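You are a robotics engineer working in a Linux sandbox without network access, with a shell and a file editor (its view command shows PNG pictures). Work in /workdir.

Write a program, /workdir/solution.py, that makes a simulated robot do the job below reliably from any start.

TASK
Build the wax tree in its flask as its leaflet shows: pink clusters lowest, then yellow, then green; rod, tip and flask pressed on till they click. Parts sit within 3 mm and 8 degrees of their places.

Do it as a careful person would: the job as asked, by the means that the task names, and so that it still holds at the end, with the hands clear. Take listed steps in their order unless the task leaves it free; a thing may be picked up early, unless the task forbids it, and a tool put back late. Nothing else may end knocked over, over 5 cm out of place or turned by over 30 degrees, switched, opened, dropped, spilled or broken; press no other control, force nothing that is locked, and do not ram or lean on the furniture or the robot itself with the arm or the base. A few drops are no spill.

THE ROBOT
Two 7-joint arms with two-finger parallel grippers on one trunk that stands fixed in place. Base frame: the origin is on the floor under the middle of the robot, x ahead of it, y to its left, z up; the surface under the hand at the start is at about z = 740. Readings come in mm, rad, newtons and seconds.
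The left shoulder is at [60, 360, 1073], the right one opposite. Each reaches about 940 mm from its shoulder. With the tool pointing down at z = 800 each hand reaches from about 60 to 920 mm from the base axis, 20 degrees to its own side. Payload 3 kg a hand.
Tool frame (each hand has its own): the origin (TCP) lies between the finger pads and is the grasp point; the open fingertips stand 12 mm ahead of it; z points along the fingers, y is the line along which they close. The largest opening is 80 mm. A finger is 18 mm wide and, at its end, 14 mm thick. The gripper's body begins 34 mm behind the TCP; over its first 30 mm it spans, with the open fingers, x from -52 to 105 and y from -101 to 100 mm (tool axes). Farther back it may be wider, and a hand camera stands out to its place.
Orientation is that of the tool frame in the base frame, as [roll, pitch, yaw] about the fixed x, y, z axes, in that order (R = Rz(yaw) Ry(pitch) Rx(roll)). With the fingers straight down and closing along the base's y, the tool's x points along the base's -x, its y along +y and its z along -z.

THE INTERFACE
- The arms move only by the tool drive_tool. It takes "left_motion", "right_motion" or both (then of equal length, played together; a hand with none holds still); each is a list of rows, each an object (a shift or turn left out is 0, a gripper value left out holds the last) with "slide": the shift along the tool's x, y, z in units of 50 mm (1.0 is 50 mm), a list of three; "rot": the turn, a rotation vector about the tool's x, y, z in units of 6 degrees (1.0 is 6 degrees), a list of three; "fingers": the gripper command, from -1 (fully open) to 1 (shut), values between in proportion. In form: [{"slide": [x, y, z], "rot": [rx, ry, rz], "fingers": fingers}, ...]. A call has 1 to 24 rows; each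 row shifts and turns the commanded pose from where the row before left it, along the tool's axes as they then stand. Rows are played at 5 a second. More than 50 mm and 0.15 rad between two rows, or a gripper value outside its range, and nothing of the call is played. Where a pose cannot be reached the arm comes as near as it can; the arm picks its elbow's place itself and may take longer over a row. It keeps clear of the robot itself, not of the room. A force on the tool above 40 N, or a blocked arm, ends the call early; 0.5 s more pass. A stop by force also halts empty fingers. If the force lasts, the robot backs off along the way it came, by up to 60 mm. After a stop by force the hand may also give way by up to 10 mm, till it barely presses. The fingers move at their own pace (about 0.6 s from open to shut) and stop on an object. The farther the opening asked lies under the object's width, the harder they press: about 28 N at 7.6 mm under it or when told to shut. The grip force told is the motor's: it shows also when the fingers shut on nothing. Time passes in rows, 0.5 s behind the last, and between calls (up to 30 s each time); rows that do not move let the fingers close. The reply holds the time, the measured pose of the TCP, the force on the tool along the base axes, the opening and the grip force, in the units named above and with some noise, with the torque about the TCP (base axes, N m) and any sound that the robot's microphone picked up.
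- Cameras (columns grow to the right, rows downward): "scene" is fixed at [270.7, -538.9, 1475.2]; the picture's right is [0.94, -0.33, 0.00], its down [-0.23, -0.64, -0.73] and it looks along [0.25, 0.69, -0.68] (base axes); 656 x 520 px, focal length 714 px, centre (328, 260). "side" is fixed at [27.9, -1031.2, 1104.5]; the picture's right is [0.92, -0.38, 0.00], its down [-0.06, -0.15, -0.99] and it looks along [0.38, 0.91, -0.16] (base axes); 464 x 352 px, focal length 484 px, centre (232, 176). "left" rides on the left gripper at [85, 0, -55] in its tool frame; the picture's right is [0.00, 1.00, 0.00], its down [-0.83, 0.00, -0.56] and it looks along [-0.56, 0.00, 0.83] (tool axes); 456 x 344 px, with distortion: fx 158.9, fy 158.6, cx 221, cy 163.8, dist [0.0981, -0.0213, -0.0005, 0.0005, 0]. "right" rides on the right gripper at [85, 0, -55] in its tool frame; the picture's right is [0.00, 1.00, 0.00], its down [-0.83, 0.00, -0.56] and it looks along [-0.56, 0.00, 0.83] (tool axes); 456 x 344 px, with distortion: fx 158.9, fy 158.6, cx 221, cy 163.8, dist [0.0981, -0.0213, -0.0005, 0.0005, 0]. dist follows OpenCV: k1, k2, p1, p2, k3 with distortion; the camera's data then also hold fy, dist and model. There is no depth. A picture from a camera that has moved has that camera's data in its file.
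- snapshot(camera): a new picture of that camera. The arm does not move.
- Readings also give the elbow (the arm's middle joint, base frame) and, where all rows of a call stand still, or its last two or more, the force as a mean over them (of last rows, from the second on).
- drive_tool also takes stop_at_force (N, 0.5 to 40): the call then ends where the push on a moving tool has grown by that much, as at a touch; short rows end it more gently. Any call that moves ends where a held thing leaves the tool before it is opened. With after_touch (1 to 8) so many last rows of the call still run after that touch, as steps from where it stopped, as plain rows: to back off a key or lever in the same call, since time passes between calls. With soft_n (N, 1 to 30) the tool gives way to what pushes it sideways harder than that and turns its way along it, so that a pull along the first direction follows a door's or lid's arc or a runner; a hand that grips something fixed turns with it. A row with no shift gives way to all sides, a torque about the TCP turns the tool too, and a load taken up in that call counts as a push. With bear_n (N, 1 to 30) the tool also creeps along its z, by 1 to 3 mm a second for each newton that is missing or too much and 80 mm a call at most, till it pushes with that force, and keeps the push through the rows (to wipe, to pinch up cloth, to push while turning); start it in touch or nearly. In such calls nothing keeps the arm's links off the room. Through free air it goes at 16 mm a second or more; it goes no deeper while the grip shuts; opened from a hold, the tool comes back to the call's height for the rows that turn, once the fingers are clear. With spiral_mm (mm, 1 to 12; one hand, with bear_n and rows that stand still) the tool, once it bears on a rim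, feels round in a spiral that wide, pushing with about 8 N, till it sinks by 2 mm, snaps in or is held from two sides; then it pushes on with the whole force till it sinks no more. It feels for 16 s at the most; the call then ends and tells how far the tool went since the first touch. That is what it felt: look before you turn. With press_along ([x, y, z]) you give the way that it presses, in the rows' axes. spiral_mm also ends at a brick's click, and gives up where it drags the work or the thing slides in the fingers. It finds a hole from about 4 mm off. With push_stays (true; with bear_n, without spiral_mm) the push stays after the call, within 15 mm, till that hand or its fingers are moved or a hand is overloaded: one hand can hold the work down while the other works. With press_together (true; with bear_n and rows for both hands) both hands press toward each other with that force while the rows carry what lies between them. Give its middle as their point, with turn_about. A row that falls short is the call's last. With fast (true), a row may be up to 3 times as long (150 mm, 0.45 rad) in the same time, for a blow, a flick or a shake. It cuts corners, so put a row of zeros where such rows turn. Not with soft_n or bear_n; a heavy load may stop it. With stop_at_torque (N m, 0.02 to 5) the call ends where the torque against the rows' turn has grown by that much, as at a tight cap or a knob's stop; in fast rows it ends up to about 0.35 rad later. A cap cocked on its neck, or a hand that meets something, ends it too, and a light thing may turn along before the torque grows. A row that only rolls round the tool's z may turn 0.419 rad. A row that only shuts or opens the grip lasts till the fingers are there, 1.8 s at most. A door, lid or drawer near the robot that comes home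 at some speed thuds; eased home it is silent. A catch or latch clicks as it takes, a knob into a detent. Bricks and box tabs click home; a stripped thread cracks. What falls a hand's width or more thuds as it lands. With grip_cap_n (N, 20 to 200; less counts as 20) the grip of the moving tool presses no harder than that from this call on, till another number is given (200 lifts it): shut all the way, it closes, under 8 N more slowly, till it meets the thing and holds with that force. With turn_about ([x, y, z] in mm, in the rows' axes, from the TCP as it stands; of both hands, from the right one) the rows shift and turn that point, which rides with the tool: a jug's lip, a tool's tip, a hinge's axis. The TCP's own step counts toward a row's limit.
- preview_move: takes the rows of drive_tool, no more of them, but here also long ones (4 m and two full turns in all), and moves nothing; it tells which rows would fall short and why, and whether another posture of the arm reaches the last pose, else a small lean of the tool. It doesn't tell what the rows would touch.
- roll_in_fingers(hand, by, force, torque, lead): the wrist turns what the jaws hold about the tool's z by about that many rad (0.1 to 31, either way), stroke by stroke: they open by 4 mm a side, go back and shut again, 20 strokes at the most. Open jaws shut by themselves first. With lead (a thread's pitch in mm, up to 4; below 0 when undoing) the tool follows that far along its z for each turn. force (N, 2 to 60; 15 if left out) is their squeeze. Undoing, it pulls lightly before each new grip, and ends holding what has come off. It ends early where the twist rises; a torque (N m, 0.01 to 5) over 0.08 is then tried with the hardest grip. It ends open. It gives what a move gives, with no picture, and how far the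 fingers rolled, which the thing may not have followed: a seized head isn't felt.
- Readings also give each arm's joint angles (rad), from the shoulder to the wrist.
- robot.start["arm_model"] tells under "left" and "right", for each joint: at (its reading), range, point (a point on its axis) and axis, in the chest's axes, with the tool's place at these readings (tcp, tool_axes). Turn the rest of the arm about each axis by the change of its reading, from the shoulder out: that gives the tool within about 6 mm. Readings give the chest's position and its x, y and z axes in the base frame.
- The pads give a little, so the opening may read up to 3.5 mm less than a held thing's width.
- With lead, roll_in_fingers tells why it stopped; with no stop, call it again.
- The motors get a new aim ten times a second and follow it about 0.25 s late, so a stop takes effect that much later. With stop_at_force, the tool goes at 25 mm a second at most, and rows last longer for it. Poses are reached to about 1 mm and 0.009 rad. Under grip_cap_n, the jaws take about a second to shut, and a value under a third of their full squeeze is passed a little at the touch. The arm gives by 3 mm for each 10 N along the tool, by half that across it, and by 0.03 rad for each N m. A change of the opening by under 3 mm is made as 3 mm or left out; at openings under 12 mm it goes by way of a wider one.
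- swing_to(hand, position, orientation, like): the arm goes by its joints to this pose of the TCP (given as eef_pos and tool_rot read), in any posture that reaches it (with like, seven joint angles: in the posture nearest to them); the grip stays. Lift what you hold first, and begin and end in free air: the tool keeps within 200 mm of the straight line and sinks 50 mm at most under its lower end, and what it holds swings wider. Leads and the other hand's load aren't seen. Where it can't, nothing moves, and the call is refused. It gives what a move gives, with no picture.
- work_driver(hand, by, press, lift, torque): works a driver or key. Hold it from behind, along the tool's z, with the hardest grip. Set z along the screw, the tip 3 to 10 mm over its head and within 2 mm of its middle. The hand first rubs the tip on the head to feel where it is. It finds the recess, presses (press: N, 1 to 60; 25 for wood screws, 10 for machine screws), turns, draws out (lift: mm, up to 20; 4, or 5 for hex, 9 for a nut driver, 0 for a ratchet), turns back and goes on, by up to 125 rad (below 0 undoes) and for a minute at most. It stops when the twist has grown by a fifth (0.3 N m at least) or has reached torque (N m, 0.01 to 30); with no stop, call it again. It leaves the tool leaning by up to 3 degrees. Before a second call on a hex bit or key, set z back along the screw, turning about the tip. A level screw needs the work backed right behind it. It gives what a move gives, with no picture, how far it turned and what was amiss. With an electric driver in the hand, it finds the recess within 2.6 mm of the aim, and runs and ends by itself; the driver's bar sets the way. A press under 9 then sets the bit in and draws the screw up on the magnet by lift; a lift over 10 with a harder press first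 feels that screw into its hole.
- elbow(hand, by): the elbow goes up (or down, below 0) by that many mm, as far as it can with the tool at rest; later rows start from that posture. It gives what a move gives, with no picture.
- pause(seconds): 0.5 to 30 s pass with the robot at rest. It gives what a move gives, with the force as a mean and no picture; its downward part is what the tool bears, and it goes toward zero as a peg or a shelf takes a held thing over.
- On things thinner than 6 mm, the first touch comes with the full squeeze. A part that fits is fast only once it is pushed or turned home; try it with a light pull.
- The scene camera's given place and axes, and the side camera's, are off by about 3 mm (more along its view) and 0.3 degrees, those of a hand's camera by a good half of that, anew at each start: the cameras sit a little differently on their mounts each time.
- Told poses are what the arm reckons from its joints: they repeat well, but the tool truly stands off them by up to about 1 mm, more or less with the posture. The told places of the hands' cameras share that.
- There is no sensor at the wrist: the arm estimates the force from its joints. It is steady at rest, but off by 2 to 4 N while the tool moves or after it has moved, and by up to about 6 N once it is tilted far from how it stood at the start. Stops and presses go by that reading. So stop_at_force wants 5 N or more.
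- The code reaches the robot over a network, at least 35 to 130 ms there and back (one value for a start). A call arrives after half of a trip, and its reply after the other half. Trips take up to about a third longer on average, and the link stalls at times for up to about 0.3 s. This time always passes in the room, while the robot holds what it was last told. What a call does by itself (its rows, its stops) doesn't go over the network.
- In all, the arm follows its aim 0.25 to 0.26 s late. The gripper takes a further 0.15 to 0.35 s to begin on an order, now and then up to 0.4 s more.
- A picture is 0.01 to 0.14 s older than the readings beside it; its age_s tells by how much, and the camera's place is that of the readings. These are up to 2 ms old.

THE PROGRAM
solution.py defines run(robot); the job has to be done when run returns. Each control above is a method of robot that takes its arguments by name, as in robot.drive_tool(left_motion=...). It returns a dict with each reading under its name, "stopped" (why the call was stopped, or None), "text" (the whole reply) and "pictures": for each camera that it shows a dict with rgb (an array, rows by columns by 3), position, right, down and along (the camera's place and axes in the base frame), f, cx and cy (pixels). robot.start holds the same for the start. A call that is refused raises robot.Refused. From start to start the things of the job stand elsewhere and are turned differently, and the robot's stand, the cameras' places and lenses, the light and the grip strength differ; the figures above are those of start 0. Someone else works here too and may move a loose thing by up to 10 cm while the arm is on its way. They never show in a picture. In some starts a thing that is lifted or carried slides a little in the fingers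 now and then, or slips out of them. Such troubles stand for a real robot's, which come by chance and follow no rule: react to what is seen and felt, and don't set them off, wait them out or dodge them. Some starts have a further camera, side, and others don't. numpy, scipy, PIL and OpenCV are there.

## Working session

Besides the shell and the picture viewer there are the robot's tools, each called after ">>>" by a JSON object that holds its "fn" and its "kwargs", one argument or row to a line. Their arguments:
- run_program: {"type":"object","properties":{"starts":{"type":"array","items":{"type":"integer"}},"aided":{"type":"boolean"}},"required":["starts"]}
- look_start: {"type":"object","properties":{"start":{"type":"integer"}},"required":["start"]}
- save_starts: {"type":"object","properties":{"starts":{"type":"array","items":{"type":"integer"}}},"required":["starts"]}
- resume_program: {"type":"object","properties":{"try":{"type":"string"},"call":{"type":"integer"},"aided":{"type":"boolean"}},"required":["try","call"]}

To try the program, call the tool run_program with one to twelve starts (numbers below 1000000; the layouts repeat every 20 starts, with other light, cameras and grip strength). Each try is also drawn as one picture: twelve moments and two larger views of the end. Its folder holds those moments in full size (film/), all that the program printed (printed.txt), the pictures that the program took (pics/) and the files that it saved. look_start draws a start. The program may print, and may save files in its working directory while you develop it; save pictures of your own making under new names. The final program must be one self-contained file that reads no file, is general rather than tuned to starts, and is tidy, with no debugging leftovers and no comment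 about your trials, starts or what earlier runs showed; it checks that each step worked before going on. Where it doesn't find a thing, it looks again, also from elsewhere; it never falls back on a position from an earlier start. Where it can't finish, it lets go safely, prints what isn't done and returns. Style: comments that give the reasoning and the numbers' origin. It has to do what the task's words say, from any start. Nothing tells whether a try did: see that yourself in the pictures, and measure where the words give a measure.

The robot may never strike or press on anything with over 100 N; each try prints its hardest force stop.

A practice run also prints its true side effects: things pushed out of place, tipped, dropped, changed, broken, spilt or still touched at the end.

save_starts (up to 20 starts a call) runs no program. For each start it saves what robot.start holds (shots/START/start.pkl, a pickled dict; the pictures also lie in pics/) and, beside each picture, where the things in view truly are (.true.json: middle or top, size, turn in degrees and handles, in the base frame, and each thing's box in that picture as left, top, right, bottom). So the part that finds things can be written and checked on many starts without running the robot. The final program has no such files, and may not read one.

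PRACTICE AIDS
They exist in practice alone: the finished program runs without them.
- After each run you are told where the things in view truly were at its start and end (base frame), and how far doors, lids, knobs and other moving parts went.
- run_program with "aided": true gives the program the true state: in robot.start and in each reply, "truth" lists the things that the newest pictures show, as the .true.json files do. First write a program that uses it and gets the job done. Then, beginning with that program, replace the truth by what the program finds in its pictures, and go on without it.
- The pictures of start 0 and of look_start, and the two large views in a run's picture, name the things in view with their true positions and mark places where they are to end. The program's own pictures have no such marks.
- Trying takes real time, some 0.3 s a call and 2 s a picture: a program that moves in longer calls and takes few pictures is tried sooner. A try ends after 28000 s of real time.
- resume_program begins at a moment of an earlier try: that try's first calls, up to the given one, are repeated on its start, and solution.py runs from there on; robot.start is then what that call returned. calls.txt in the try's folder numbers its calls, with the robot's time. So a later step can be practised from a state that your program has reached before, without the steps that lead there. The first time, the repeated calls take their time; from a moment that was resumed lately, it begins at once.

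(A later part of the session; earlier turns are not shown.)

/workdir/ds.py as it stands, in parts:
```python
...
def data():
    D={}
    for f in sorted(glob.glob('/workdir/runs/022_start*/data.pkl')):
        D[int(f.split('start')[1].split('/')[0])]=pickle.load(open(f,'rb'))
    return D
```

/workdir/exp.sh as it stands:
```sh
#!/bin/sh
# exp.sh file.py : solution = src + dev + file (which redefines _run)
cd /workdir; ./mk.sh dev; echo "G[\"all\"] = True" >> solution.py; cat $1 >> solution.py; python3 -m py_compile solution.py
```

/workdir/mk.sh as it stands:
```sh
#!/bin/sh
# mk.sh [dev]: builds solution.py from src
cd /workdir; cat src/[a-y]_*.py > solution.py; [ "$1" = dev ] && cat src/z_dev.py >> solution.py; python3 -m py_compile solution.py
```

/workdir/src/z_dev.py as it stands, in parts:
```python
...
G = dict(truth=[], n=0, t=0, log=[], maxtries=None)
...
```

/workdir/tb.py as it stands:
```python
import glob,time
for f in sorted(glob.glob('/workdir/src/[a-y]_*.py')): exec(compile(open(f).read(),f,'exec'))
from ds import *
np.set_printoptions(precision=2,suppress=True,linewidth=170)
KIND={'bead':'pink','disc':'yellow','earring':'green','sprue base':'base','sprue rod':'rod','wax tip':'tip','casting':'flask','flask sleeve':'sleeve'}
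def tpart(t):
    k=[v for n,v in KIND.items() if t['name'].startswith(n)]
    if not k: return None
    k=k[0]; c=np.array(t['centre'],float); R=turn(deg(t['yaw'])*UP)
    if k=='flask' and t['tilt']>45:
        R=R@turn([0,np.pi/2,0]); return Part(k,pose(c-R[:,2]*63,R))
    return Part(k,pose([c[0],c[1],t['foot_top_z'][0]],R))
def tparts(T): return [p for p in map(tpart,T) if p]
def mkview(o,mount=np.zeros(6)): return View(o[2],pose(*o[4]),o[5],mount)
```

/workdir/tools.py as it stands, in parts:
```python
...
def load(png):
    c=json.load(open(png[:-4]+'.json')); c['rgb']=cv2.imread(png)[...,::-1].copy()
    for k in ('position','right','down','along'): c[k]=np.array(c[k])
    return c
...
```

```bash
cd /workdir && cut -c1-170 runs/033_start3/log.txt
```

```text
[29 38s] SURVEY 13 missing [] left 630.0 ceil 893.0 893.0
[29 38s] PICK left rod [605.2 119.5 810.5] cost 0 w 10.0 z [0.0, 0.0, -1.0]
[34 51s]   meas rod loose xy ov 0.98 d [0.8 0.5 0. ] rot [0. 0. 0.] err 1.0 0.0 0.0 yaw 0.0 tilt 0
[36 53s]   meas rod loose xyz ov 0.98 d [ 0.4 -0.2 -0.9] rot [0. 0. 0.] err 1.4 -0.2 -0.9 yaw 0.0 tilt 0
[40 58s]   meas rod held xy ov 0.97 d [0.  0.4 0. ] rot [0. 0. 0.] err 1.4 0.3 -0.9 yaw 0.0 tilt 0
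[42 62s]   holds 9.9 43.9
[45 65s]   meas base built xy ov 0.99 d [0.  0.4 0. ] rot [0. 0. 0.] err 0.7 0.5 0.0 yaw 0.0 tilt 0
[47 71s]   meas base built xy ov 0.99 d [0.4 0.  0. ] rot [0. 0. 0.] err 1.1 0.5 0.0 yaw 0.0 tilt 0
[47 71s]   meas rod held xy ov 0.96 d [-1.7  0.1  0. ] rot [0. 0. 0.] err -0.1 -0.2 -0.5 yaw 0.0 tilt 0
[52 79s] STOP drive_tool stopped in row 10 (left hand): the force on the tool changed by as much as was asked; the commanded pose now l [387.4, 56.6, 839.4] [0.2, 1.3, 0.
[53 80s] STOP drive_tool stopped in row 5 (left hand): the force on the tool changed by as much as was asked; the commanded pose now li [387.1, 56.9, 838.1] [0.0, 1.7, 1.
[53 80s] heard: snap
[53 80s] RELEASE rod built tcp [387.1  56.9 838.1] grip 9.9 44.8
[60 88s]   meas rod loose xyz ov 0.92 d [-1.3  0.1  0.4] rot [0. 0. 0.] err -0.0 -0.1 0.4 yaw 0.0 tilt 0
[60 88s] PICK left pink [423.5 466.7 745.7] cost 0 w 46.2 z [0.0, 0.0, -1.0]
[64 94s]   meas pink loose xyw ov 0.90 d [-0.4  0.7  0. ] rot [0.  0.  0.2] err 0.1 0.3 0.0 yaw 0.3 tilt 0
[66 102s]   meas pink loose xywz ov 0.93 d [-0.7 -0.7 -0.6] rot [ 0.   0.  -0.4] err -0.6 -0.3 -0.6 yaw -0.1 tilt 0
[75 111s]   meas pink held xyw ov 0.94 d [-0.1 -0.4  0. ] rot [0.  0.  0.2] err -0.7 -0.7 -0.6 yaw 0.0 tilt 0
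[77 115s]   holds 45.3 2.6
[80 118s]   meas pink held xyw ov 0.91 d [-1.2 -1.4  0. ] rot [ 0.   0.  -0.6] err -1.0 -2.1 0.0 yaw -0.6 tilt 0
[80 118s]   meas rod loose xy ov 0.94 d [0.8 0.2 0. ] rot [0. 0. 0.] err 0.8 0.1 0.4 yaw 0.0 tilt 0
[82 125s] RELEASE pink built tcp [386.   56.4 829.6] grip 45.3 2.9
[89 133s]   meas rod loose xy ov 0.95 d [-0.  -0.2  0. ] rot [0. 0. 0.] err -0.0 -0.2 0.4 yaw 0.0 tilt 0
[89 133s]   meas pink built zw ov 0.70 d [0.  0.  2.2] rot [ 0.   0.  -1.8] err -0.0 -0.2 2.6 yaw 0.2 tilt 0
[89 133s] PICK left pink [369.8 273.7 745.7] cost 23 w 46.2 z [-0.08, -0.25, -0.97]
[93 139s]   meas pink loose xyw ov 0.93 d [-0.1 -0.2  0. ] rot [ 0.   0.  -0.2] err 0.7 0.5 0.0 yaw 0.4 tilt 0
[95 146s]   meas pink loose xywz ov 0.93 d [-0.3 -0.8 -0.5] rot [0. 0. 0.] err 0.4 -0.4 -0.5 yaw 0.4 tilt 0
[100 152s]   meas pink held xyw ov 0.92 d [-0.5 -0.4  0. ] rot [ 0.   0.  -0.8] err -0.1 -1.8 -0.5 yaw -0.4 tilt 0
[102 155s]   holds 45.8 1.2
[107 168s] RELEASE pink loose tcp [430.4 432.8 756.3] grip 45.8 1.3
[110 172s] PICK left pink [429.7 430.1 745.7] cost 0 w 46.2 z [0.0, 0.0, -1.0]
[114 175s]   meas pink loose xyw ov 0.90 d [0.6 1.  0. ] rot [0.  0.  0.4] err 0.2 0.1 0.0 yaw 0.4 tilt 0
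[116 182s]   meas pink loose xywz ov 0.93 d [-0.  -0.8 -0.5] rot [ 0.   0.  -0.2] err 0.2 -0.8 -0.5 yaw 0.3 tilt 0
[121 188s]   meas pink held xyw ov 0.94 d [0.1 0.2 0. ] rot [ 0.   0.  -0.8] err 0.3 -0.6 -0.5 yaw -0.6 tilt 0
[123 191s]   holds 45.3 2.8
[126 196s]   meas pink held xyw ov 0.93 d [ 0.5 -0.5  0. ] rot [0.  0.  0.4] err 1.5 -1.0 -0.8 yaw 0.7 tilt 0
[126 196s]   meas rod loose xy ov 0.98 d [ 0.1 -0.1  0. ] rot [0. 0. 0.] err 0.0 -0.3 0.4 yaw 0.0 tilt 0
[131 205s] RELEASE pink built tcp [386.3  56.5 829.1] grip 45.3 2.9
[138 213s]   meas rod loose xy ov 0.96 d [ 0.1 -0.1  0. ] rot [0. 0. 0.] err 0.0 -0.3 0.4 yaw 0.0 tilt 0
[138 213s]   meas pink built zw ov 0.76 d [0.  0.  6.6] rot [0.  0.  0.5] err 0.0 0.7 7.0 yaw 0.6 tilt 0
[138 213s] PICK left yellow [445.5 153.1 745.5] cost 2 w 45.0 z [0.0, 0.0, -1.0]
[142 220s]   meas yellow loose xyw ov 0.82 d [-0.  0.  0.] rot [0.  0.  0.8] err 0.5 0.1 0.0 yaw 2.3 tilt 0
[144 227s]   meas yellow loose xywz ov 0.90 d [ 0.2 -0.8 -0.9] rot [ 0.  0. -1.] err 0.7 -0.7 -0.9 yaw 1.4 tilt 0
[149 232s]   meas yellow held xyw ov 0.92 d [1.  0.2 0. ] rot [ 0.  0. -0.] err 0.6 -0.6 -0.9 yaw 0.4 tilt 0
[151 235s]   holds 44.7 0.3
[154 239s]   meas yellow held xyw ov 0.93 d [ 0.2 -0.3  0. ] rot [-0.   0.  -1.6] err -0.1 -0.2 -1.4 yaw -1.5 tilt 1
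[154 239s]   meas rod loose xy ov 0.96 d [1.  0.2 0. ] rot [0. 0. 0.] err 1.0 -0.1 0.4 yaw 0.0 tilt 0
[156 246s] RELEASE yellow built tcp [385.8  57.1 829.5] grip 44.7 0.6
[163 254s]   meas rod loose xy ov 0.96 d [-0.   0.1  0. ] rot [0. 0. 0.] err -0.0 -0.2 0.4 yaw 0.0 tilt 0
[163 254s]   meas yellow built zw ov 0.71 d [0.  0.  2.3] rot [0.  0.  6.4] err -0.0 -0.2 2.6 yaw 6.8 tilt 0
[163 254s] PICK left yellow [606.5  54.9 745.5] cost 2 w 45.0 z [0.0, 0.0, -1.0]
[167 258s]   meas yellow loose xyw ov 0.84 d [-0.2 -1.3  0. ] rot [ 0.   0.  -0.6] err 1.3 -0.4 0.0 yaw 1.3 tilt 0
[169 265s]   meas yellow loose xywz ov 0.91 d [-0.2 -0.3 -0.2] rot [ 0.   0.  -0.8] err 1.1 -0.7 -0.2 yaw 0.4 tilt 0
[176 272s]   meas yellow held xyw ov 0.95 d [0.2 0.5 0. ] rot [0.  0.  0.1] err 1.3 -0.2 -0.2 yaw 0.5 tilt 0
[178 276s]   holds 44.2 2.9
[181 279s]   meas yellow held xyw ov 0.89 d [0.1 0.  0. ] rot [0.  0.  0.9] err 0.5 -0.7 -0.5 yaw 1.4 tilt 0
[181 279s]   meas rod loose xy ov 0.98 d [-0.  -0.2  0. ] rot [0. 0. 0.] err -0.1 -0.4 0.4 yaw 0.0 tilt 0
[186 288s] RELEASE yellow built tcp [386.2  56.7 829.7] grip 44.2 3.1
[193 297s]   meas rod loose xy ov 0.96 d [-0.2 -0.1  0. ] rot [0. 0. 0.] err -0.2 -0.3 0.4 yaw 0.0 tilt 0
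[193 297s]   meas yellow built zw ov 0.71 d [ 0.   0.  -1.1] rot [ 0.   0.  -0.5] err 0.8 -0.3 -0.7 yaw 0.1 tilt 0
[193 297s] PICK left green [601.  441.7 745.5] cost 0 w 46.8 z [0.0, 0.0, -1.0]
[197 303s]   meas green loose xyw ov 0.90 d [0.1 0.1 0. ] rot [ 0.   0.  -0.3] err 0.1 -0.2 0.0 yaw -0.5 tilt 0
[199 310s]   meas green loose xywz ov 0.93 d [ 0.8 -0.4 -0.5] rot [ 0.   0.  -0.2] err 0.9 -0.6 -0.5 yaw -0.7 tilt 0
[204 315s]   meas green held xyw ov 0.94 d [-0.8 -0.6  0. ] rot [0.  0.  0.8] err 0.2 -0.2 -0.5 yaw 0.1 tilt 0
[206 319s]   holds 46.4 1.0
[209 322s]   meas green held xyw ov 0.79 d [1.2 2.3 0. ] rot [ -0.   -0.  -24.2] err 0.9 1.2 -0.9 yaw -24.4 tilt 0
cluster 5 (green): the green has slid in the fingers
[214 335s] RELEASE green loose tcp [430.3 429.6 755.6] grip 46.4 1.4
[244 376s] SURVEY 13 missing [] left 630.0 ceil 876.0 881.0
[244 376s] PICK left green [431.7 430.7 745.5] cost 0 w 46.8 z [0.0, 0.0, -1.0]
[248 383s]   meas green loose xyw ov 0.91 d [-0.  -0.7  0. ] rot [0.  0.  2.8] err 0.7 -0.0 0.0 yaw 1.2 tilt 0
[250 390s]   meas green loose xywz ov 0.91 d [-1.8 -1.2 -2.8] rot [ 0.  0. -1.] err -1.1 -1.2 -2.8 yaw 0.2 tilt 0
[250 390s]   meas green loose xyw ov 0.90 d [-0.1  0.6  0. ] rot [ 0.   0.  -1.7] err 0.5 0.6 0.0 yaw -0.5 tilt 0
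[255 395s]   meas green held xyw ov 0.90 d [ 0.2 -0.5  0. ] rot [0.  0.  1.5] err -0.2 0.1 0.0 yaw 1.0 tilt 0
[257 399s]   holds 46.0 2.1
[260 402s]   meas green held xyw ov 0.79 d [0.3 2.7 0. ] rot [  0.    0.  -28.7] err 0.5 3.0 0.1 yaw -29.2 tilt 0
cluster 5 (green): the green has slid in the fingers
[265 415s] RELEASE green loose tcp [430.6 429.  755. ] grip 46.0 2.3
[295 456s] SURVEY 13 missing [] left 630.0 ceil 893.0 893.0
[295 456s] PICK left green [430.9 428.5 745.5] cost 0 w 46.8 z [0.0, 0.0, -1.0]
[300 464s]   meas green loose xyw ov 0.90 d [-0.4  0.2  0. ] rot [ 0.   0.  -0.6] err 0.5 -0.3 0.0 yaw 0.4 tilt 0
[302 471s]   meas green loose xywz ov 0.90 d [-1.4 -1.7 -2.7] rot [ 0.   0.  -0.4] err -1.0 -2.0 -2.7 yaw -0.0 tilt 0
[302 471s]   meas green loose xyw ov 0.90 d [0.2 0.1 0. ] rot [ 0.   0.  -0.7] err 0.6 -0.2 0.0 yaw -0.3 tilt 0
[307 476s]   meas green held xyw ov 0.90 d [0.1 0.3 0. ] rot [0. 0. 0.] err -0.3 0.0 0.0 yaw -0.3 tilt 0
[309 480s]   holds 46.2 1.6
[312 483s]   meas green held xyw ov 0.80 d [1.3 2.2 0. ] rot [  0.   -0.  -28.1] err 2.2 1.9 0.3 yaw -28.0 tilt 0
cluster 5 (green): the green has slid in the fingers
[317 496s] RELEASE green loose tcp [429.8 429.9 755.4] grip 46.2 1.1
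[347 540s] SURVEY 13 missing [] left 630.0 ceil 893.0 893.0
[347 540s] PICK left green [539.3 210.3 745.5] cost 0 w 46.8 z [0.0, 0.0, -1.0]
[351 547s]   meas green loose xyw ov 0.91 d [-0.4 -0.3  0. ] rot [ 0.  0. -3.] err -0.0 0.1 0.0 yaw -1.7 tilt 0
[353 554s]   meas green loose xywz ov 0.93 d [ 0.5 -0.9 -0.8] rot [0. 0. 1.] err 0.4 -0.8 -0.8 yaw -0.7 tilt 0
[359 561s]   meas green held xyw ov 0.92 d [0.2 0.4 0. ] rot [0.  0.  0.5] err 0.6 -0.4 -0.8 yaw -0.1 tilt 0
[361 564s]   holds 46.4 1.3
[364 567s]   meas green held xyw ov 0.79 d [1.3 1.8 0. ] rot [  0.   0. -26.] err 0.1 1.5 -0.9 yaw -26.6 tilt 0
cluster 5 (green): the green has slid in the fingers
[369 580s] RELEASE green loose tcp [430.  249.7 755.6] grip 46.4 1.5
[399 620s] SURVEY 13 missing [] left 630.0 ceil 893.0 893.0
[399 620s] PICK left green [592.9 365.2 745.5] cost 0 w 46.8 z [0.0, 0.0, -1.0]
[403 630s]   meas green loose xyw ov 0.90 d [0.2 0.9 0. ] rot [ 0.   0.  -1.3] err 0.1 1.1 0.0 yaw -0.9 tilt 0
[405 637s]   meas green loose xywz ov 0.94 d [0.  0.2 0.2] rot [0.  0.  0.1] err 0.1 1.3 0.2 yaw -0.8 tilt 0
[411 643s]   meas green held xyw ov 0.95 d [-0.1 -0.1  0. ] rot [0.  0.  0.3] err -0.0 1.2 0.2 yaw -0.5 tilt 0
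[413 647s]   holds 46.0 2.2
[416 650s]   meas green held xyw ov 0.94 d [0.3 0.5 0. ] rot [ 0. -0.  1.] err 0.7 0.9 -0.2 yaw 0.5 tilt 0
[416 650s]   meas rod loose xy ov 0.97 d [0.7 0.6 0. ] rot [0. 0. 0.] err 0.5 0.3 0.4 yaw 0.0 tilt 0
[419 658s] RELEASE green built tcp [386.2  56.8 829. ] grip 46.0 2.3
[426 670s]   meas rod loose xy ov 0.96 d [0.3 0.2 0. ] rot [0. 0. 0.] err 0.1 -0.1 0.4 yaw 0.0 tilt 0
[426 670s]   meas green built zw ov 0.70 d [0.  0.  2.5] rot [ 0.   0.  -2.7] err 0.1 -0.1 2.9 yaw -3.3 tilt 0
[426 670s] PICK left green [431.2 429.2 745.5] cost 0 w 46.8 z [0.0, 0.0, -1.0]
[430 675s]   meas green loose xyw ov 0.91 d [-0.1  0.1  0. ] rot [0.  0.  0.1] err 0.1 0.4 0.0 yaw 0.7 tilt 0
[432 682s]   meas green loose xywz ov 0.91 d [-1.5 -1.6 -2.4] rot [ 0.   0.  -0.7] err -1.4 -1.3 -2.4 yaw 0.0 tilt 0
[432 682s]   meas green loose xyw ov 0.91 d [-0.1 -0.2  0. ] rot [ 0.  0. -1.] err -0.0 0.2 0.0 yaw -0.3 tilt 0
[437 687s]   meas green held xyw ov 0.90 d [0.2 0.1 0. ] rot [ 0.   0.  -0.5] err 0.2 0.3 0.0 yaw -0.8 tilt 0
[439 691s]   holds 46.2 0.9
[442 694s]   meas green held xyw ov 0.85 d [-0.4 -3.8  0. ] rot [-0. -0. 42.] err -0.3 -4.0 -0.6 yaw 41.9 tilt 0
cluster 6 (green): the green has slid in the fingers
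[447 712s] RELEASE green loose tcp [509.4 410.2 755.9] grip 46.2 1.5
[477 753s] SURVEY 13 missing [] left 630.0 ceil 876.0 887.0
[477 753s] PICK left green [431.5 251.1 745.5] cost 0 w 46.8 z [0.0, 0.0, -1.0]
[481 759s]   meas green loose xyw ov 0.91 d [0.4 0.1 0. ] rot [0.  0.  1.7] err 0.9 0.2 0.0 yaw 0.5 tilt 0
[483 766s]   meas green loose xywz ov 0.91 d [-1.4 -1.4 -1.6] rot [ 0.   0.  -0.1] err -0.6 -1.2 -1.6 yaw 0.4 tilt 0
[489 772s]   meas green held xyw ov 0.93 d [-0.3 -0.6  0. ] rot [ 0.   0.  -0.1] err -0.9 -1.8 -1.6 yaw 0.2 tilt 0
[491 776s]   holds 46.6 1.0
[494 780s]   meas green held xyw ov 0.92 d [ 0.8 -1.3  0. ] rot [ 0.  -0.  -2.8] err 2.8 -2.5 -1.0 yaw -2.0 tilt 0
[494 780s]   meas rod loose xy ov 0.96 d [ 0.1 -0.4  0. ] rot [0. 0. 0.] err 0.3 -0.4 0.4 yaw 0.0 tilt 0
[499 789s] RELEASE green built tcp [386.3  57.6 832.2] grip 46.4 1.3
[506 797s]   meas rod loose xy ov 0.94 d [ 0.2 -0.1  0. ] rot [0. 0. 0.] err 0.4 -0.2 0.4 yaw 0.0 tilt 0
[506 797s]   meas green built zw ov 0.69 d [0.  0.  0.4] rot [  0.    0.  -23.3] err 0.4 -0.2 0.8 yaw -24.4 tilt 0
[506 797s] PICK left green [509.6 410.1 745.5] cost 0 w 46.8 z [0.0, 0.0, -1.0]
[510 802s]   meas green loose xyw ov 0.91 d [0.2 0.4 0. ] rot [ 0.   0.  -1.9] err 0.7 0.5 0.0 yaw 0.6 tilt 0
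[512 809s]   meas green loose xywz ov 0.94 d [-0.2 -0.5  0.6] rot [ 0.   0.  -0.2] err 0.5 0.1 0.6 yaw 0.4 tilt 0
[519 816s]   meas green held xyw ov 0.94 d [ 0.2 -0.2  0. ] rot [0.  0.  0.1] err -0.2 -0.1 0.6 yaw 0.5 tilt 0
[521 820s]   holds 46.0 2.1
[524 822s]   meas green held xyw ov 0.92 d [-0.1  0.4  0. ] rot [-0.  -0.   0.9] err -0.2 0.7 0.5 yaw 0.9 tilt 0
[524 822s]   meas rod loose xy ov 0.95 d [0.1 0.7 0. ] rot [0. 0. 0.] err 0.5 0.5 0.4 yaw 0.0 tilt 0
[526 828s] RELEASE green built tcp [386.7  57.1 842.8] grip 46.0 2.0
[533 840s]   meas rod loose xy ov 0.91 d [-0.4  0.8  0. ] rot [0. 0. 0.] err -0.0 0.5 0.4 yaw 0.0 tilt 0
[533 840s]   meas green built zw ov -1.00 d [0. 0. 0.] rot [0. 0. 0.] err -0.0 0.5 0.4 yaw -0.0 tilt 0
cluster 7 (green): the green is not where it should be
[614 957s] SURVEY 12 missing ['green'] left 630.0 ceil 881.0 893.0
[614 957s] PICK left green [660.4 299.8 745.5] cost 2 w 46.8 z [0.0, 0.0, -1.0]
[619 966s]   meas green loose xyw ov 0.90 d [0.5 0.5 0. ] rot [0.  0.  3.4] err 0.9 0.3 0.0 yaw -0.0 tilt 0
[621 973s]   meas green loose xywz ov 0.94 d [-0.8 -0.2  0.9] rot [0.  0.  0.6] err 0.2 0.1 0.9 yaw 0.6 tilt 0
[627 979s]   meas green held xyw ov 0.95 d [ 0.1 -0.7  0. ] rot [ 0.   0.  -0.8] err 0.3 0.4 0.9 yaw -0.2 tilt 0
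[629 983s]   holds 46.2 1.3
[632 987s]   meas green held xyw ov 0.90 d [-0.8 -0.5  0. ] rot [-0.  0. -1.] err -1.2 -0.3 1.1 yaw 0.0 tilt 0
[632 987s]   meas rod loose xy ov 0.86 d [ 0.8 -0.5  0. ] rot [0. 0. 0.] err 0.8 -0.0 0.4 yaw 0.0 tilt 0
[637 996s] STOP drive_tool stopped in row 10 (left hand): the force on the tool changed by as much as was asked; the commanded pose now l [386.5, 57.5, 844.8] [-0.8, 1.7,
cluster 7 (green): stopped in row 10 (left hand): the force on the tool changed by as much as was asked; the commanded pose now lies on the row's line, as far along as th
[643 1009s] RELEASE green loose tcp [449.9 270.5 755.3] grip 46.2 1.6
[727 1120s] SURVEY 12 missing ['green'] left 630.0 ceil 876.0 887.0
[727 1120s] PICK left green [448.3 272.4 745.5] cost 0 w 46.8 z [0.0, 0.0, -1.0]
[731 1127s]   meas green loose xyw ov 0.80 d [-0.7 -3.8  0. ] rot [ 0.   0.  -0.7] err -1.4 -1.4 0.0 yaw -3.0 tilt 0
[733 1133s]   meas green loose xywz ov 0.85 d [ 4.3  3.9 10.8] rot [0.  0.  3.2] err 3.0 2.5 -0.2 yaw 5.2 tilt 0
cluster 7 (green): the green is not where it should be
[815 1246s] SURVEY 12 missing ['green'] left 630.0 ceil 893.0 893.0
[815 1246s] PICK left green [449.1 271.2 745.5] cost 0 w 46.8 z [0.0, 0.0, -1.0]
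[820 1253s]   meas green loose xyw ov 0.81 d [-1.4 -2.4  0. ] rot [ 0.  0. -2.] err -1.3 -1.2 0.0 yaw -3.4 tilt 0
[822 1260s]   meas green loose xywz ov 0.86 d [ 4.   3.8 10. ] rot [0.  0.  3.1] err 2.8 2.6 -1.0 yaw 4.8 tilt 0
cluster 7 (green): the green is not where it should be
[904 1370s] SURVEY 12 missing ['green'] left 630.0 ceil 893.0 893.0
[904 1370s] PICK left green [448.9 271.9 745.5] cost 0 w 46.8 z [0.0, 0.0, -1.0]
[908 1376s]   meas green loose xyw ov 0.81 d [-1.  -3.1  0. ] rot [ 0.   0.  -3.1] err -1.1 -1.2 0.0 yaw -4.2 tilt 0
[910 1383s]   meas green loose xywz ov 0.85 d [ 4.1  3.5 10.1] rot [0.  0.  3.6] err 3.0 2.3 -0.9 yaw 4.4 tilt 0
cluster 7 (green): the green is not where it should be
[992 1497s] SURVEY 12 missing ['green'] left 630.0 ceil 876.0 887.0
[992 1497s] PICK left green [449.6 272.7 745.5] cost 0 w 46.8 z [0.0, 0.0, -1.0]
[996 1504s]   meas green loose xyw ov 0.81 d [-2.2 -4.   0. ] rot [ 0.   0.  -4.8] err -1.6 -1.3 0.0 yaw -5.5 tilt 0
[998 1510s]   meas green loose xywz ov 0.85 d [ 4.8  3.4 10.1] rot [0. 0. 4.] err 3.2 2.2 -0.9 yaw 3.4 tilt 0
cluster 7 (green): the green is not where it should be
Not done: cluster 7 (green), cluster 8 (green), tip, flask, sleeve; the cluster 7 (green) failed 6 times.
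```

View /workdir/runs/033_start3/film.png

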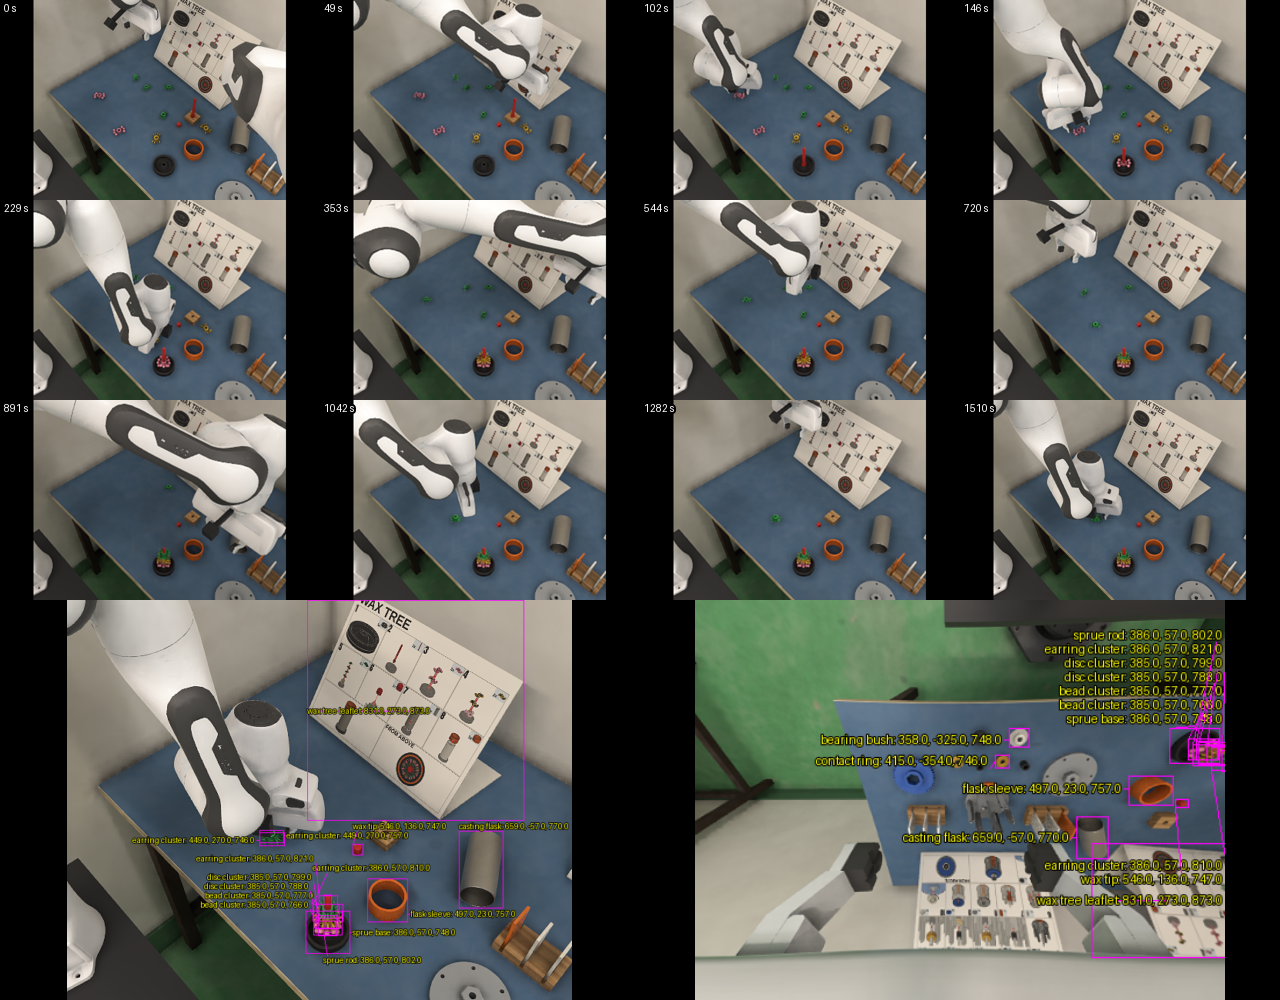

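```bash
cd /workdir && cat > hist.py <<'E'
# hist.py RUN: true yaw/z of the clusters on the tree at each look where it changed
import sys,glob,pickle,numpy as np
d=sorted(glob.glob(f'runs/{sys.argv[1]}*'))[0]; log,room=pickle.load(open(d+'/data.pkl','rb'))
last=None
for e in log:
    T=e[7]; rod=[t for t in T if t['name'].startswith('sprue rod')]
    if not rod: continue
    c=np.array(rod[0]['centre'])
    s=sorted((t['foot_top_z'][0],t['name'][0],t['yaw'],t['tilt']) for t in T if 'cluster' in t['name'] and np.linalg.norm((t['centre']-c)[:2])<8)
    line=' '.join('%s%.0f:%d%s'%(n,z,y%180,'/t%d'%tl if tl else '') for z,n,y,tl in s)
    if line!=last and s: print(e[0],line); last=line
E
python hist.py 033; python lk.py 033 209,442,416,506,533,632 3 1.6 130
```

```text
80 b913:135
86 b760:133
126 b760:133 b914:43
135 b760:132 b771:43
154 b760:132 b771:43 d914:133/t1
160 b760:132 b771:43 d782:133
181 b760:132 b771:43 d782:133 d914:45
190 b760:132 b771:43 d782:133 d793:45
209 b760:132 b771:43 d782:133 d793:45 e914:136
212 b760:132 b771:43 d782:133 d793:45
260 b760:132 b771:43 d782:133 d793:45 e896:136
263 b760:132 b771:43 d782:133 d793:45
312 b760:132 b771:43 d782:133 d793:45 e912:135
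315 b760:132 b771:43 d782:133 d793:45
364 b760:132 b771:43 d782:133 d793:45 e914:136
367 b760:132 b771:43 d782:133 d793:45
416 b760:132 b771:43 d782:133 d793:45 e913:136
423 b760:132 b771:43 d782:131 d793:59 e804:136
442 b760:132 b771:43 d782:131 d793:59 e804:136 e914:45
445 b760:132 b771:43 d782:131 d793:59 e804:136
494 b760:132 b771:43 d782:131 d793:59 e804:136 e897:44
503 b760:132 b771:43 d782:131 d793:59 e804:136 e815:46
524 b760:132 b771:43 d782:131 d793:59 e804:136 e815:46 e896:131
530 b760:132 b771:43 d782:131 d793:59 e804:136 e815:46 e826:131
632 b760:132 b771:43 d782:131 d793:59 e804:136 e815:46 e826:131 e900:130
641 b760:132 b771:43 d782:131 d793:59 e804:136 e815:46
```

View /workdir/v/a.png

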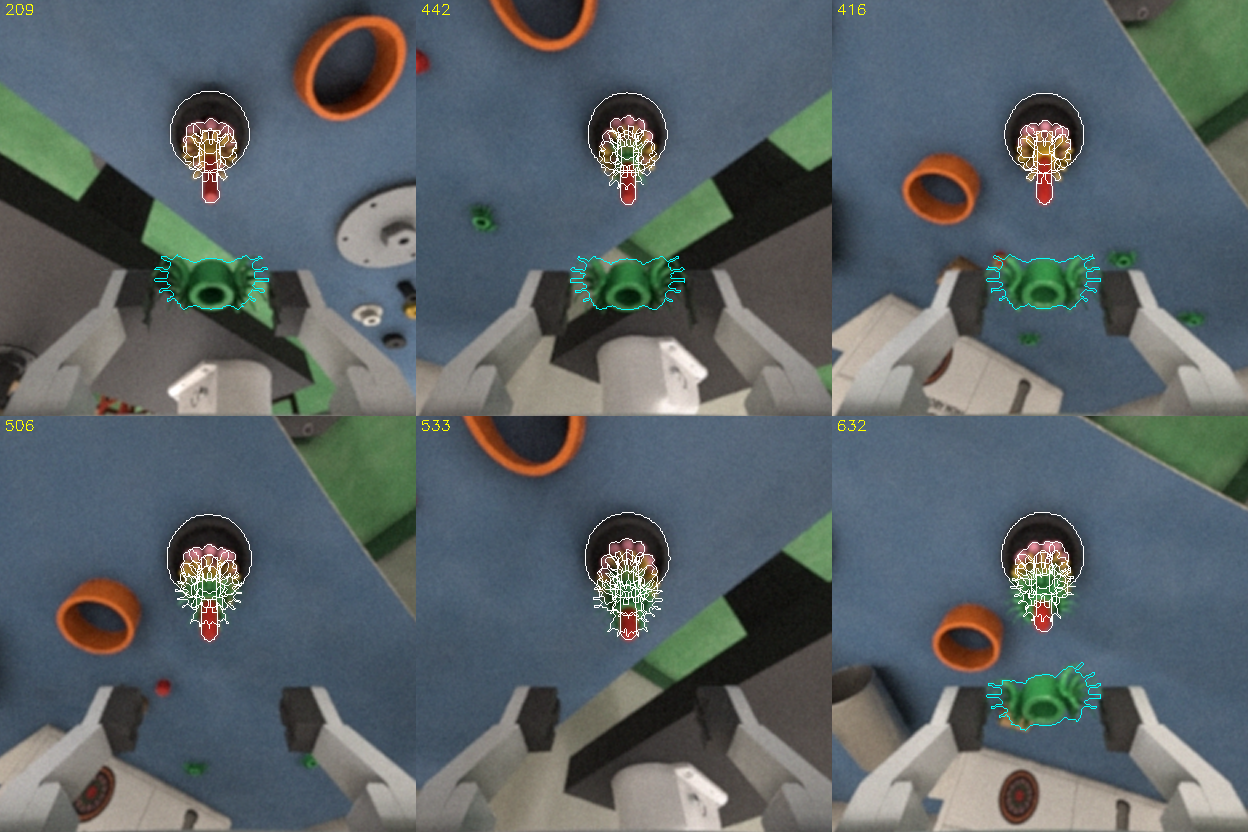

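```bash
cd /workdir && sed -n 414,426p runs/033_start3/calls.txt | cut -c1-200
cat > e1.py <<'E'
def tree(robot, tag):
    robot.snapshot(camera='left')
    T=G['truth']; c=np.array([t for t in T if t['name'].startswith('sprue rod')][0]['centre'])
    s=sorted((t['foot_top_z'][0],t['name'][0],t['yaw'],t['tilt'],*(t['centre']-c)[:2]) for t in T if 'cluster' in t['name'] and np.linalg.norm((t['centre']-c)[:2])<8)
    print(tag,' '.join('%s%.0f:%d/%d(%d,%d)'%(n,z,y%180,tl,a,b) for z,n,y,tl,a,b in s))
def _run(robot):
    G['job']=type('J',(),dict(room=None))
    print([k for k in robot.start])
    tree(robot,'start')
    robot.drive_tool(left_motion=[{'fingers':1-56/40}])
    tree(robot,'open')
    robot.drive_tool(left_motion=[{'slide':[0,0,-0.2]}]*3)
    tree(robot,'up')
E
./exp.sh e1.py
```

```text
414 649.2 s swing_to
415 650.2 s drive_tool
416 650.4 s snapshot
417 653.4 s drive_tool
418 654.4 s drive_tool
419 657.7 s drive_tool
420 658.9 s drive_tool
421 660.4 s drive_tool
422 661.8 s drive_tool
423 662.0 s snapshot
424 669.2 s swing_to
425 670.3 s drive_tool
426 670.4 s snapshot
```

>>> {"fn": "resume_program", "kwargs": {
  "try": "033_start3",
  "call": 419,
  "aided": true
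}}

```text
start 3: the program ran to its end; ended at 661 s after 5 calls; force stops 0; side effects: none; picture: runs/034_start3/film.png
truly, at the start (base frame, mm): sprue base middle [386.0, 56.0, 748.0], turned 145.0 degrees; bead cluster middle [423.0, 467.0, 746.0], turned -52.0 degrees; bead cluster middle [369.0, 273.0, 746.0], turned 162.0 degrees; disc cluster middle [445.0, 153.0, 746.0], turned 41.0 degrees; disc cluster middle [605.0, 54.0, 746.0], turned -107.0 degrees; earring cluster middle [593.0, 365.0, 746.0], turned 178.0 degrees; earring cluster middle [539.0, 210.0, 746.0], turned 20.0 degrees; earring cluster middle [601.0, 442.0, 746.0], turned -137.0 degrees; earring cluster middle [660.0, 300.0, 746.0], turned 134.0 degrees; flask sleeve middle [497.0, 23.0, 757.0], turned -8.0 degrees; sprue rod middle [605.0, 120.0, 805.0], turned -90.0 degrees; wax tip middle [546.0, 136.0, 747.0], turned -83.0 degrees; casting flask middle [659.0, -57.0, 770.0], turned 26.0 degrees; hatch panel middle [590.0, -163.0, 786.0], turned 180.0 degrees; barrel panel middle [590.0, -205.0, 786.0], turned 0.0 degrees; barrel panel middle [590.0, -243.0, 786.0], turned 0.0 degrees
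truly, at the end (base frame, mm): sprue base middle [386.0, 57.0, 748.0], turned 145.0 degrees; bead cluster middle [385.0, 56.0, 766.0], turned -48.0 degrees; bead cluster middle [386.0, 56.0, 777.0], turned -137.0 degrees; disc cluster middle [386.0, 56.0, 788.0], turned -49.0 degrees; disc cluster middle [386.0, 56.0, 799.0], turned -121.0 degrees; earring cluster middle [386.0, 57.0, 810.0], turned 136.0 degrees; earring cluster middle [431.0, 251.0, 746.0], turned -44.0 degrees; earring cluster middle [431.0, 429.0, 746.0], turned 135.0 degrees; earring cluster middle [660.0, 300.0, 746.0], turned 134.0 degrees; flask sleeve middle [497.0, 23.0, 757.0], turned -8.0 degrees; sprue rod middle [386.0, 57.0, 802.0], turned -90.0 degrees; wax tip middle [546.0, 136.0, 747.0], turned -83.0 degrees; casting flask middle [659.0, -57.0, 770.0], turned 26.0 degrees; end plate middle [458.0, -180.0, 753.0], turned -90.0 degrees; hatch panel middle [590.0, -163.0, 786.0], turned 180.0 degrees; barrel panel middle [590.0, -205.0, 786.0], turned 0.0 degrees
['stopped', 'text', 'time', 'left_eef_pos', 'left_tool_rot', 'left_ft_force', 'left_torque', 'left_gripper_width', 'left_grip_forc
start b760:132/0(-1,-1) b771:43/0(0,-1) d782:131/0(0,-1) d793:59/0(0,-1) e813:136/3(0,-1)
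open b760:132/0(-1,-1) b771:43/0(0,-1) d782:131/0(0,-1) d793:59/0(0,-1) e804:136/0(0,0)
up b760:132/0(-1,-1) b771:43/0(0,-1) d782:131/0(0,-1) d793:59/0(0,-1) e804:136/0(0,0)
[5 660s] cpu 0
```

```bash
cd /workdir && ls runs/033_start3 | head; cat > e1.py <<'E'
def tree(robot, tag):
    robot.snapshot(camera='left')
    T=G['truth']; c=np.array([t for t in T if t['name'].startswith('sprue rod')][0]['centre'])
    s=sorted((t['foot_top_z'][0],t['name'][0],t['yaw'],t['tilt'],*(t['centre']-c)[:2]) for t in T if 'cluster' in t['name'] and np.linalg.norm((t['centre']-c)[:2])<8)
    print(tag,' '.join('%s%.0f:%d/%d(%d,%d)'%(n,z,y%180,tl,a,b) for z,n,y,tl,a,b in s))
def _run(robot):
    G['job']=type('J',(),dict(room=None))
    print(robot.start['left_eef_pos'])
    tree(robot,'start')
    for i in range(8):
        r=robot.drive_tool(left_motion=[{'slide':[0,0,0.06]}]*2,stop_at_force=8)
        tree(robot,'%s %s'%(r['left_eef_pos'],r['left_ft_force']))
E
./exp.sh e1.py
```

```text
calls.txt
data.pkl
film
film.png
log.txt
pics
printed.txt
solution.py
```

>>> {"fn": "resume_program", "kwargs": {
  "try": "033_start3",
  "call": 418,
  "aided": true
}}

```text
start 3: the program ran to its end; ended at 664 s after 17 calls; force stops 0; side effects: wax tier5 is still touched; picture: runs/035_start3/film.png
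truly, at the start (base frame, mm): sprue base middle [386.0, 56.0, 748.0], turned 145.0 degrees; bead cluster middle [423.0, 467.0, 746.0], turned -52.0 degrees; bead cluster middle [369.0, 273.0, 746.0], turned 162.0 degrees; disc cluster middle [445.0, 153.0, 746.0], turned 41.0 degrees; disc cluster middle [605.0, 54.0, 746.0], turned -107.0 degrees; earring cluster middle [593.0, 365.0, 746.0], turned 178.0 degrees; earring cluster middle [539.0, 210.0, 746.0], turned 20.0 degrees; earring cluster middle [601.0, 442.0, 746.0], turned -137.0 degrees; earring cluster middle [660.0, 300.0, 746.0], turned 134.0 degrees; flask sleeve middle [497.0, 23.0, 757.0], turned -8.0 degrees; sprue rod middle [605.0, 120.0, 805.0], turned -90.0 degrees; wax tip middle [546.0, 136.0, 747.0], turned -83.0 degrees; casting flask middle [659.0, -57.0, 770.0], turned 26.0 degrees; hatch panel middle [590.0, -163.0, 786.0], turned 180.0 degrees; barrel panel middle [590.0, -205.0, 786.0], turned 0.0 degrees; barrel panel middle [590.0, -243.0, 786.0], turned 0.0 degrees
truly, at the end (base frame, mm): sprue base middle [386.0, 57.0, 748.0], turned 145.0 degrees; bead cluster middle [385.0, 56.0, 766.0], turned -48.0 degrees; bead cluster middle [386.0, 56.0, 777.0], turned -137.0 degrees; disc cluster middle [386.0, 56.0, 788.0], turned -48.0 degrees; disc cluster middle [385.0, 56.0, 799.0], turned -133.0 degrees; earring cluster middle [385.0, 56.0, 819.0], turned 136.0 degrees; earring cluster middle [431.0, 251.0, 746.0], turned -44.0 degrees; earring cluster middle [431.0, 429.0, 746.0], turned 135.0 degrees; earring cluster middle [660.0, 300.0, 746.0], turned 134.0 degrees; flask sleeve middle [497.0, 23.0, 757.0], turned -8.0 degrees; sprue rod middle [386.0, 57.0, 802.0],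 turned -90.0 degrees; wax tip middle [546.0, 136.0, 747.0], turned -83.0 degrees; casting flask middle [659.0, -57.0, 770.0], turned 26.0 degrees; end plate middle [458.0, -180.0, 753.0], turned -90.0 degrees; hatch panel middle [590.0, -163.0, 786.0], turned 180.0 degrees; barrel panel middle [590.0, -205.0, 786.0], turned 0.0 degrees
[386.1, 56.6, 875.8]
start b760:132/0(0,0) b771:43/0(0,0) d782:133/0(0,0) d793:45/0(-1,0) e861:136/0(-1,-1)
[386.2, 56.3, 870.1] [-0.5, 1.8, 1.8] b760:132/0(0,0) b771:43/0(0,0) d782:133/0(0,0) d793:45/0(-1,0) e855:136/0(0,-1)
[386.2, 56.6, 863.9] [-0.6, 1.9, 1.3] b760:132/0(0,0) b771:43/0(0,0) d782:133/0(0,0) d793:45/0(-1,0) e848:136/3(0,-1)
[386.3, 56.7, 857.8] [-0.8, 1.9, 1.5] b760:132/0(-1,0) b771:43/0(0,0) d782:133/0(-1,0) d793:45/0(-1,0) e842:136/3(0,-1)
[386.2, 57.0, 851.5] [-0.3, 2.2, 1.2] b760:132/0(-1,0) b771:43/0(0,0) d782:132/0(0,0) d793:48/0(0,-1) e836:136/3(0,-1)
[386.2, 56.8, 845.7] [-0.6, 2.3, 0.8] b760:132/0(-1,0) b771:43/0(0,-1) d782:132/0(0,-1) d793:48/0(-1,-1) e830:136/3(0,-1)
[386.2, 57.1, 839.6] [0.0, 2.0, 1.1] b760:132/0(-1,-1) b771:43/0(0,-1) d782:132/0(0,-1) d793:48/0(0,-1) e824:136/3(0,-1)
[385.6, 56.2, 833.2] [0.6, 2.1, 1.5] b760:132/1(0,0) b771:43/1(1,0) d782:132/1(0,0) d793:48/1(0,0) e817:136/3(0,0)
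[385.7, 56.8, 827.5] [0.7, 2.6, 2.0] b760:132/0(-1,0) b771:43/0(0,0) d782:132/0(0,0) d793:47/0(-1,0) e812:136/3(-1,0)
[17 664s] cpu 0
```

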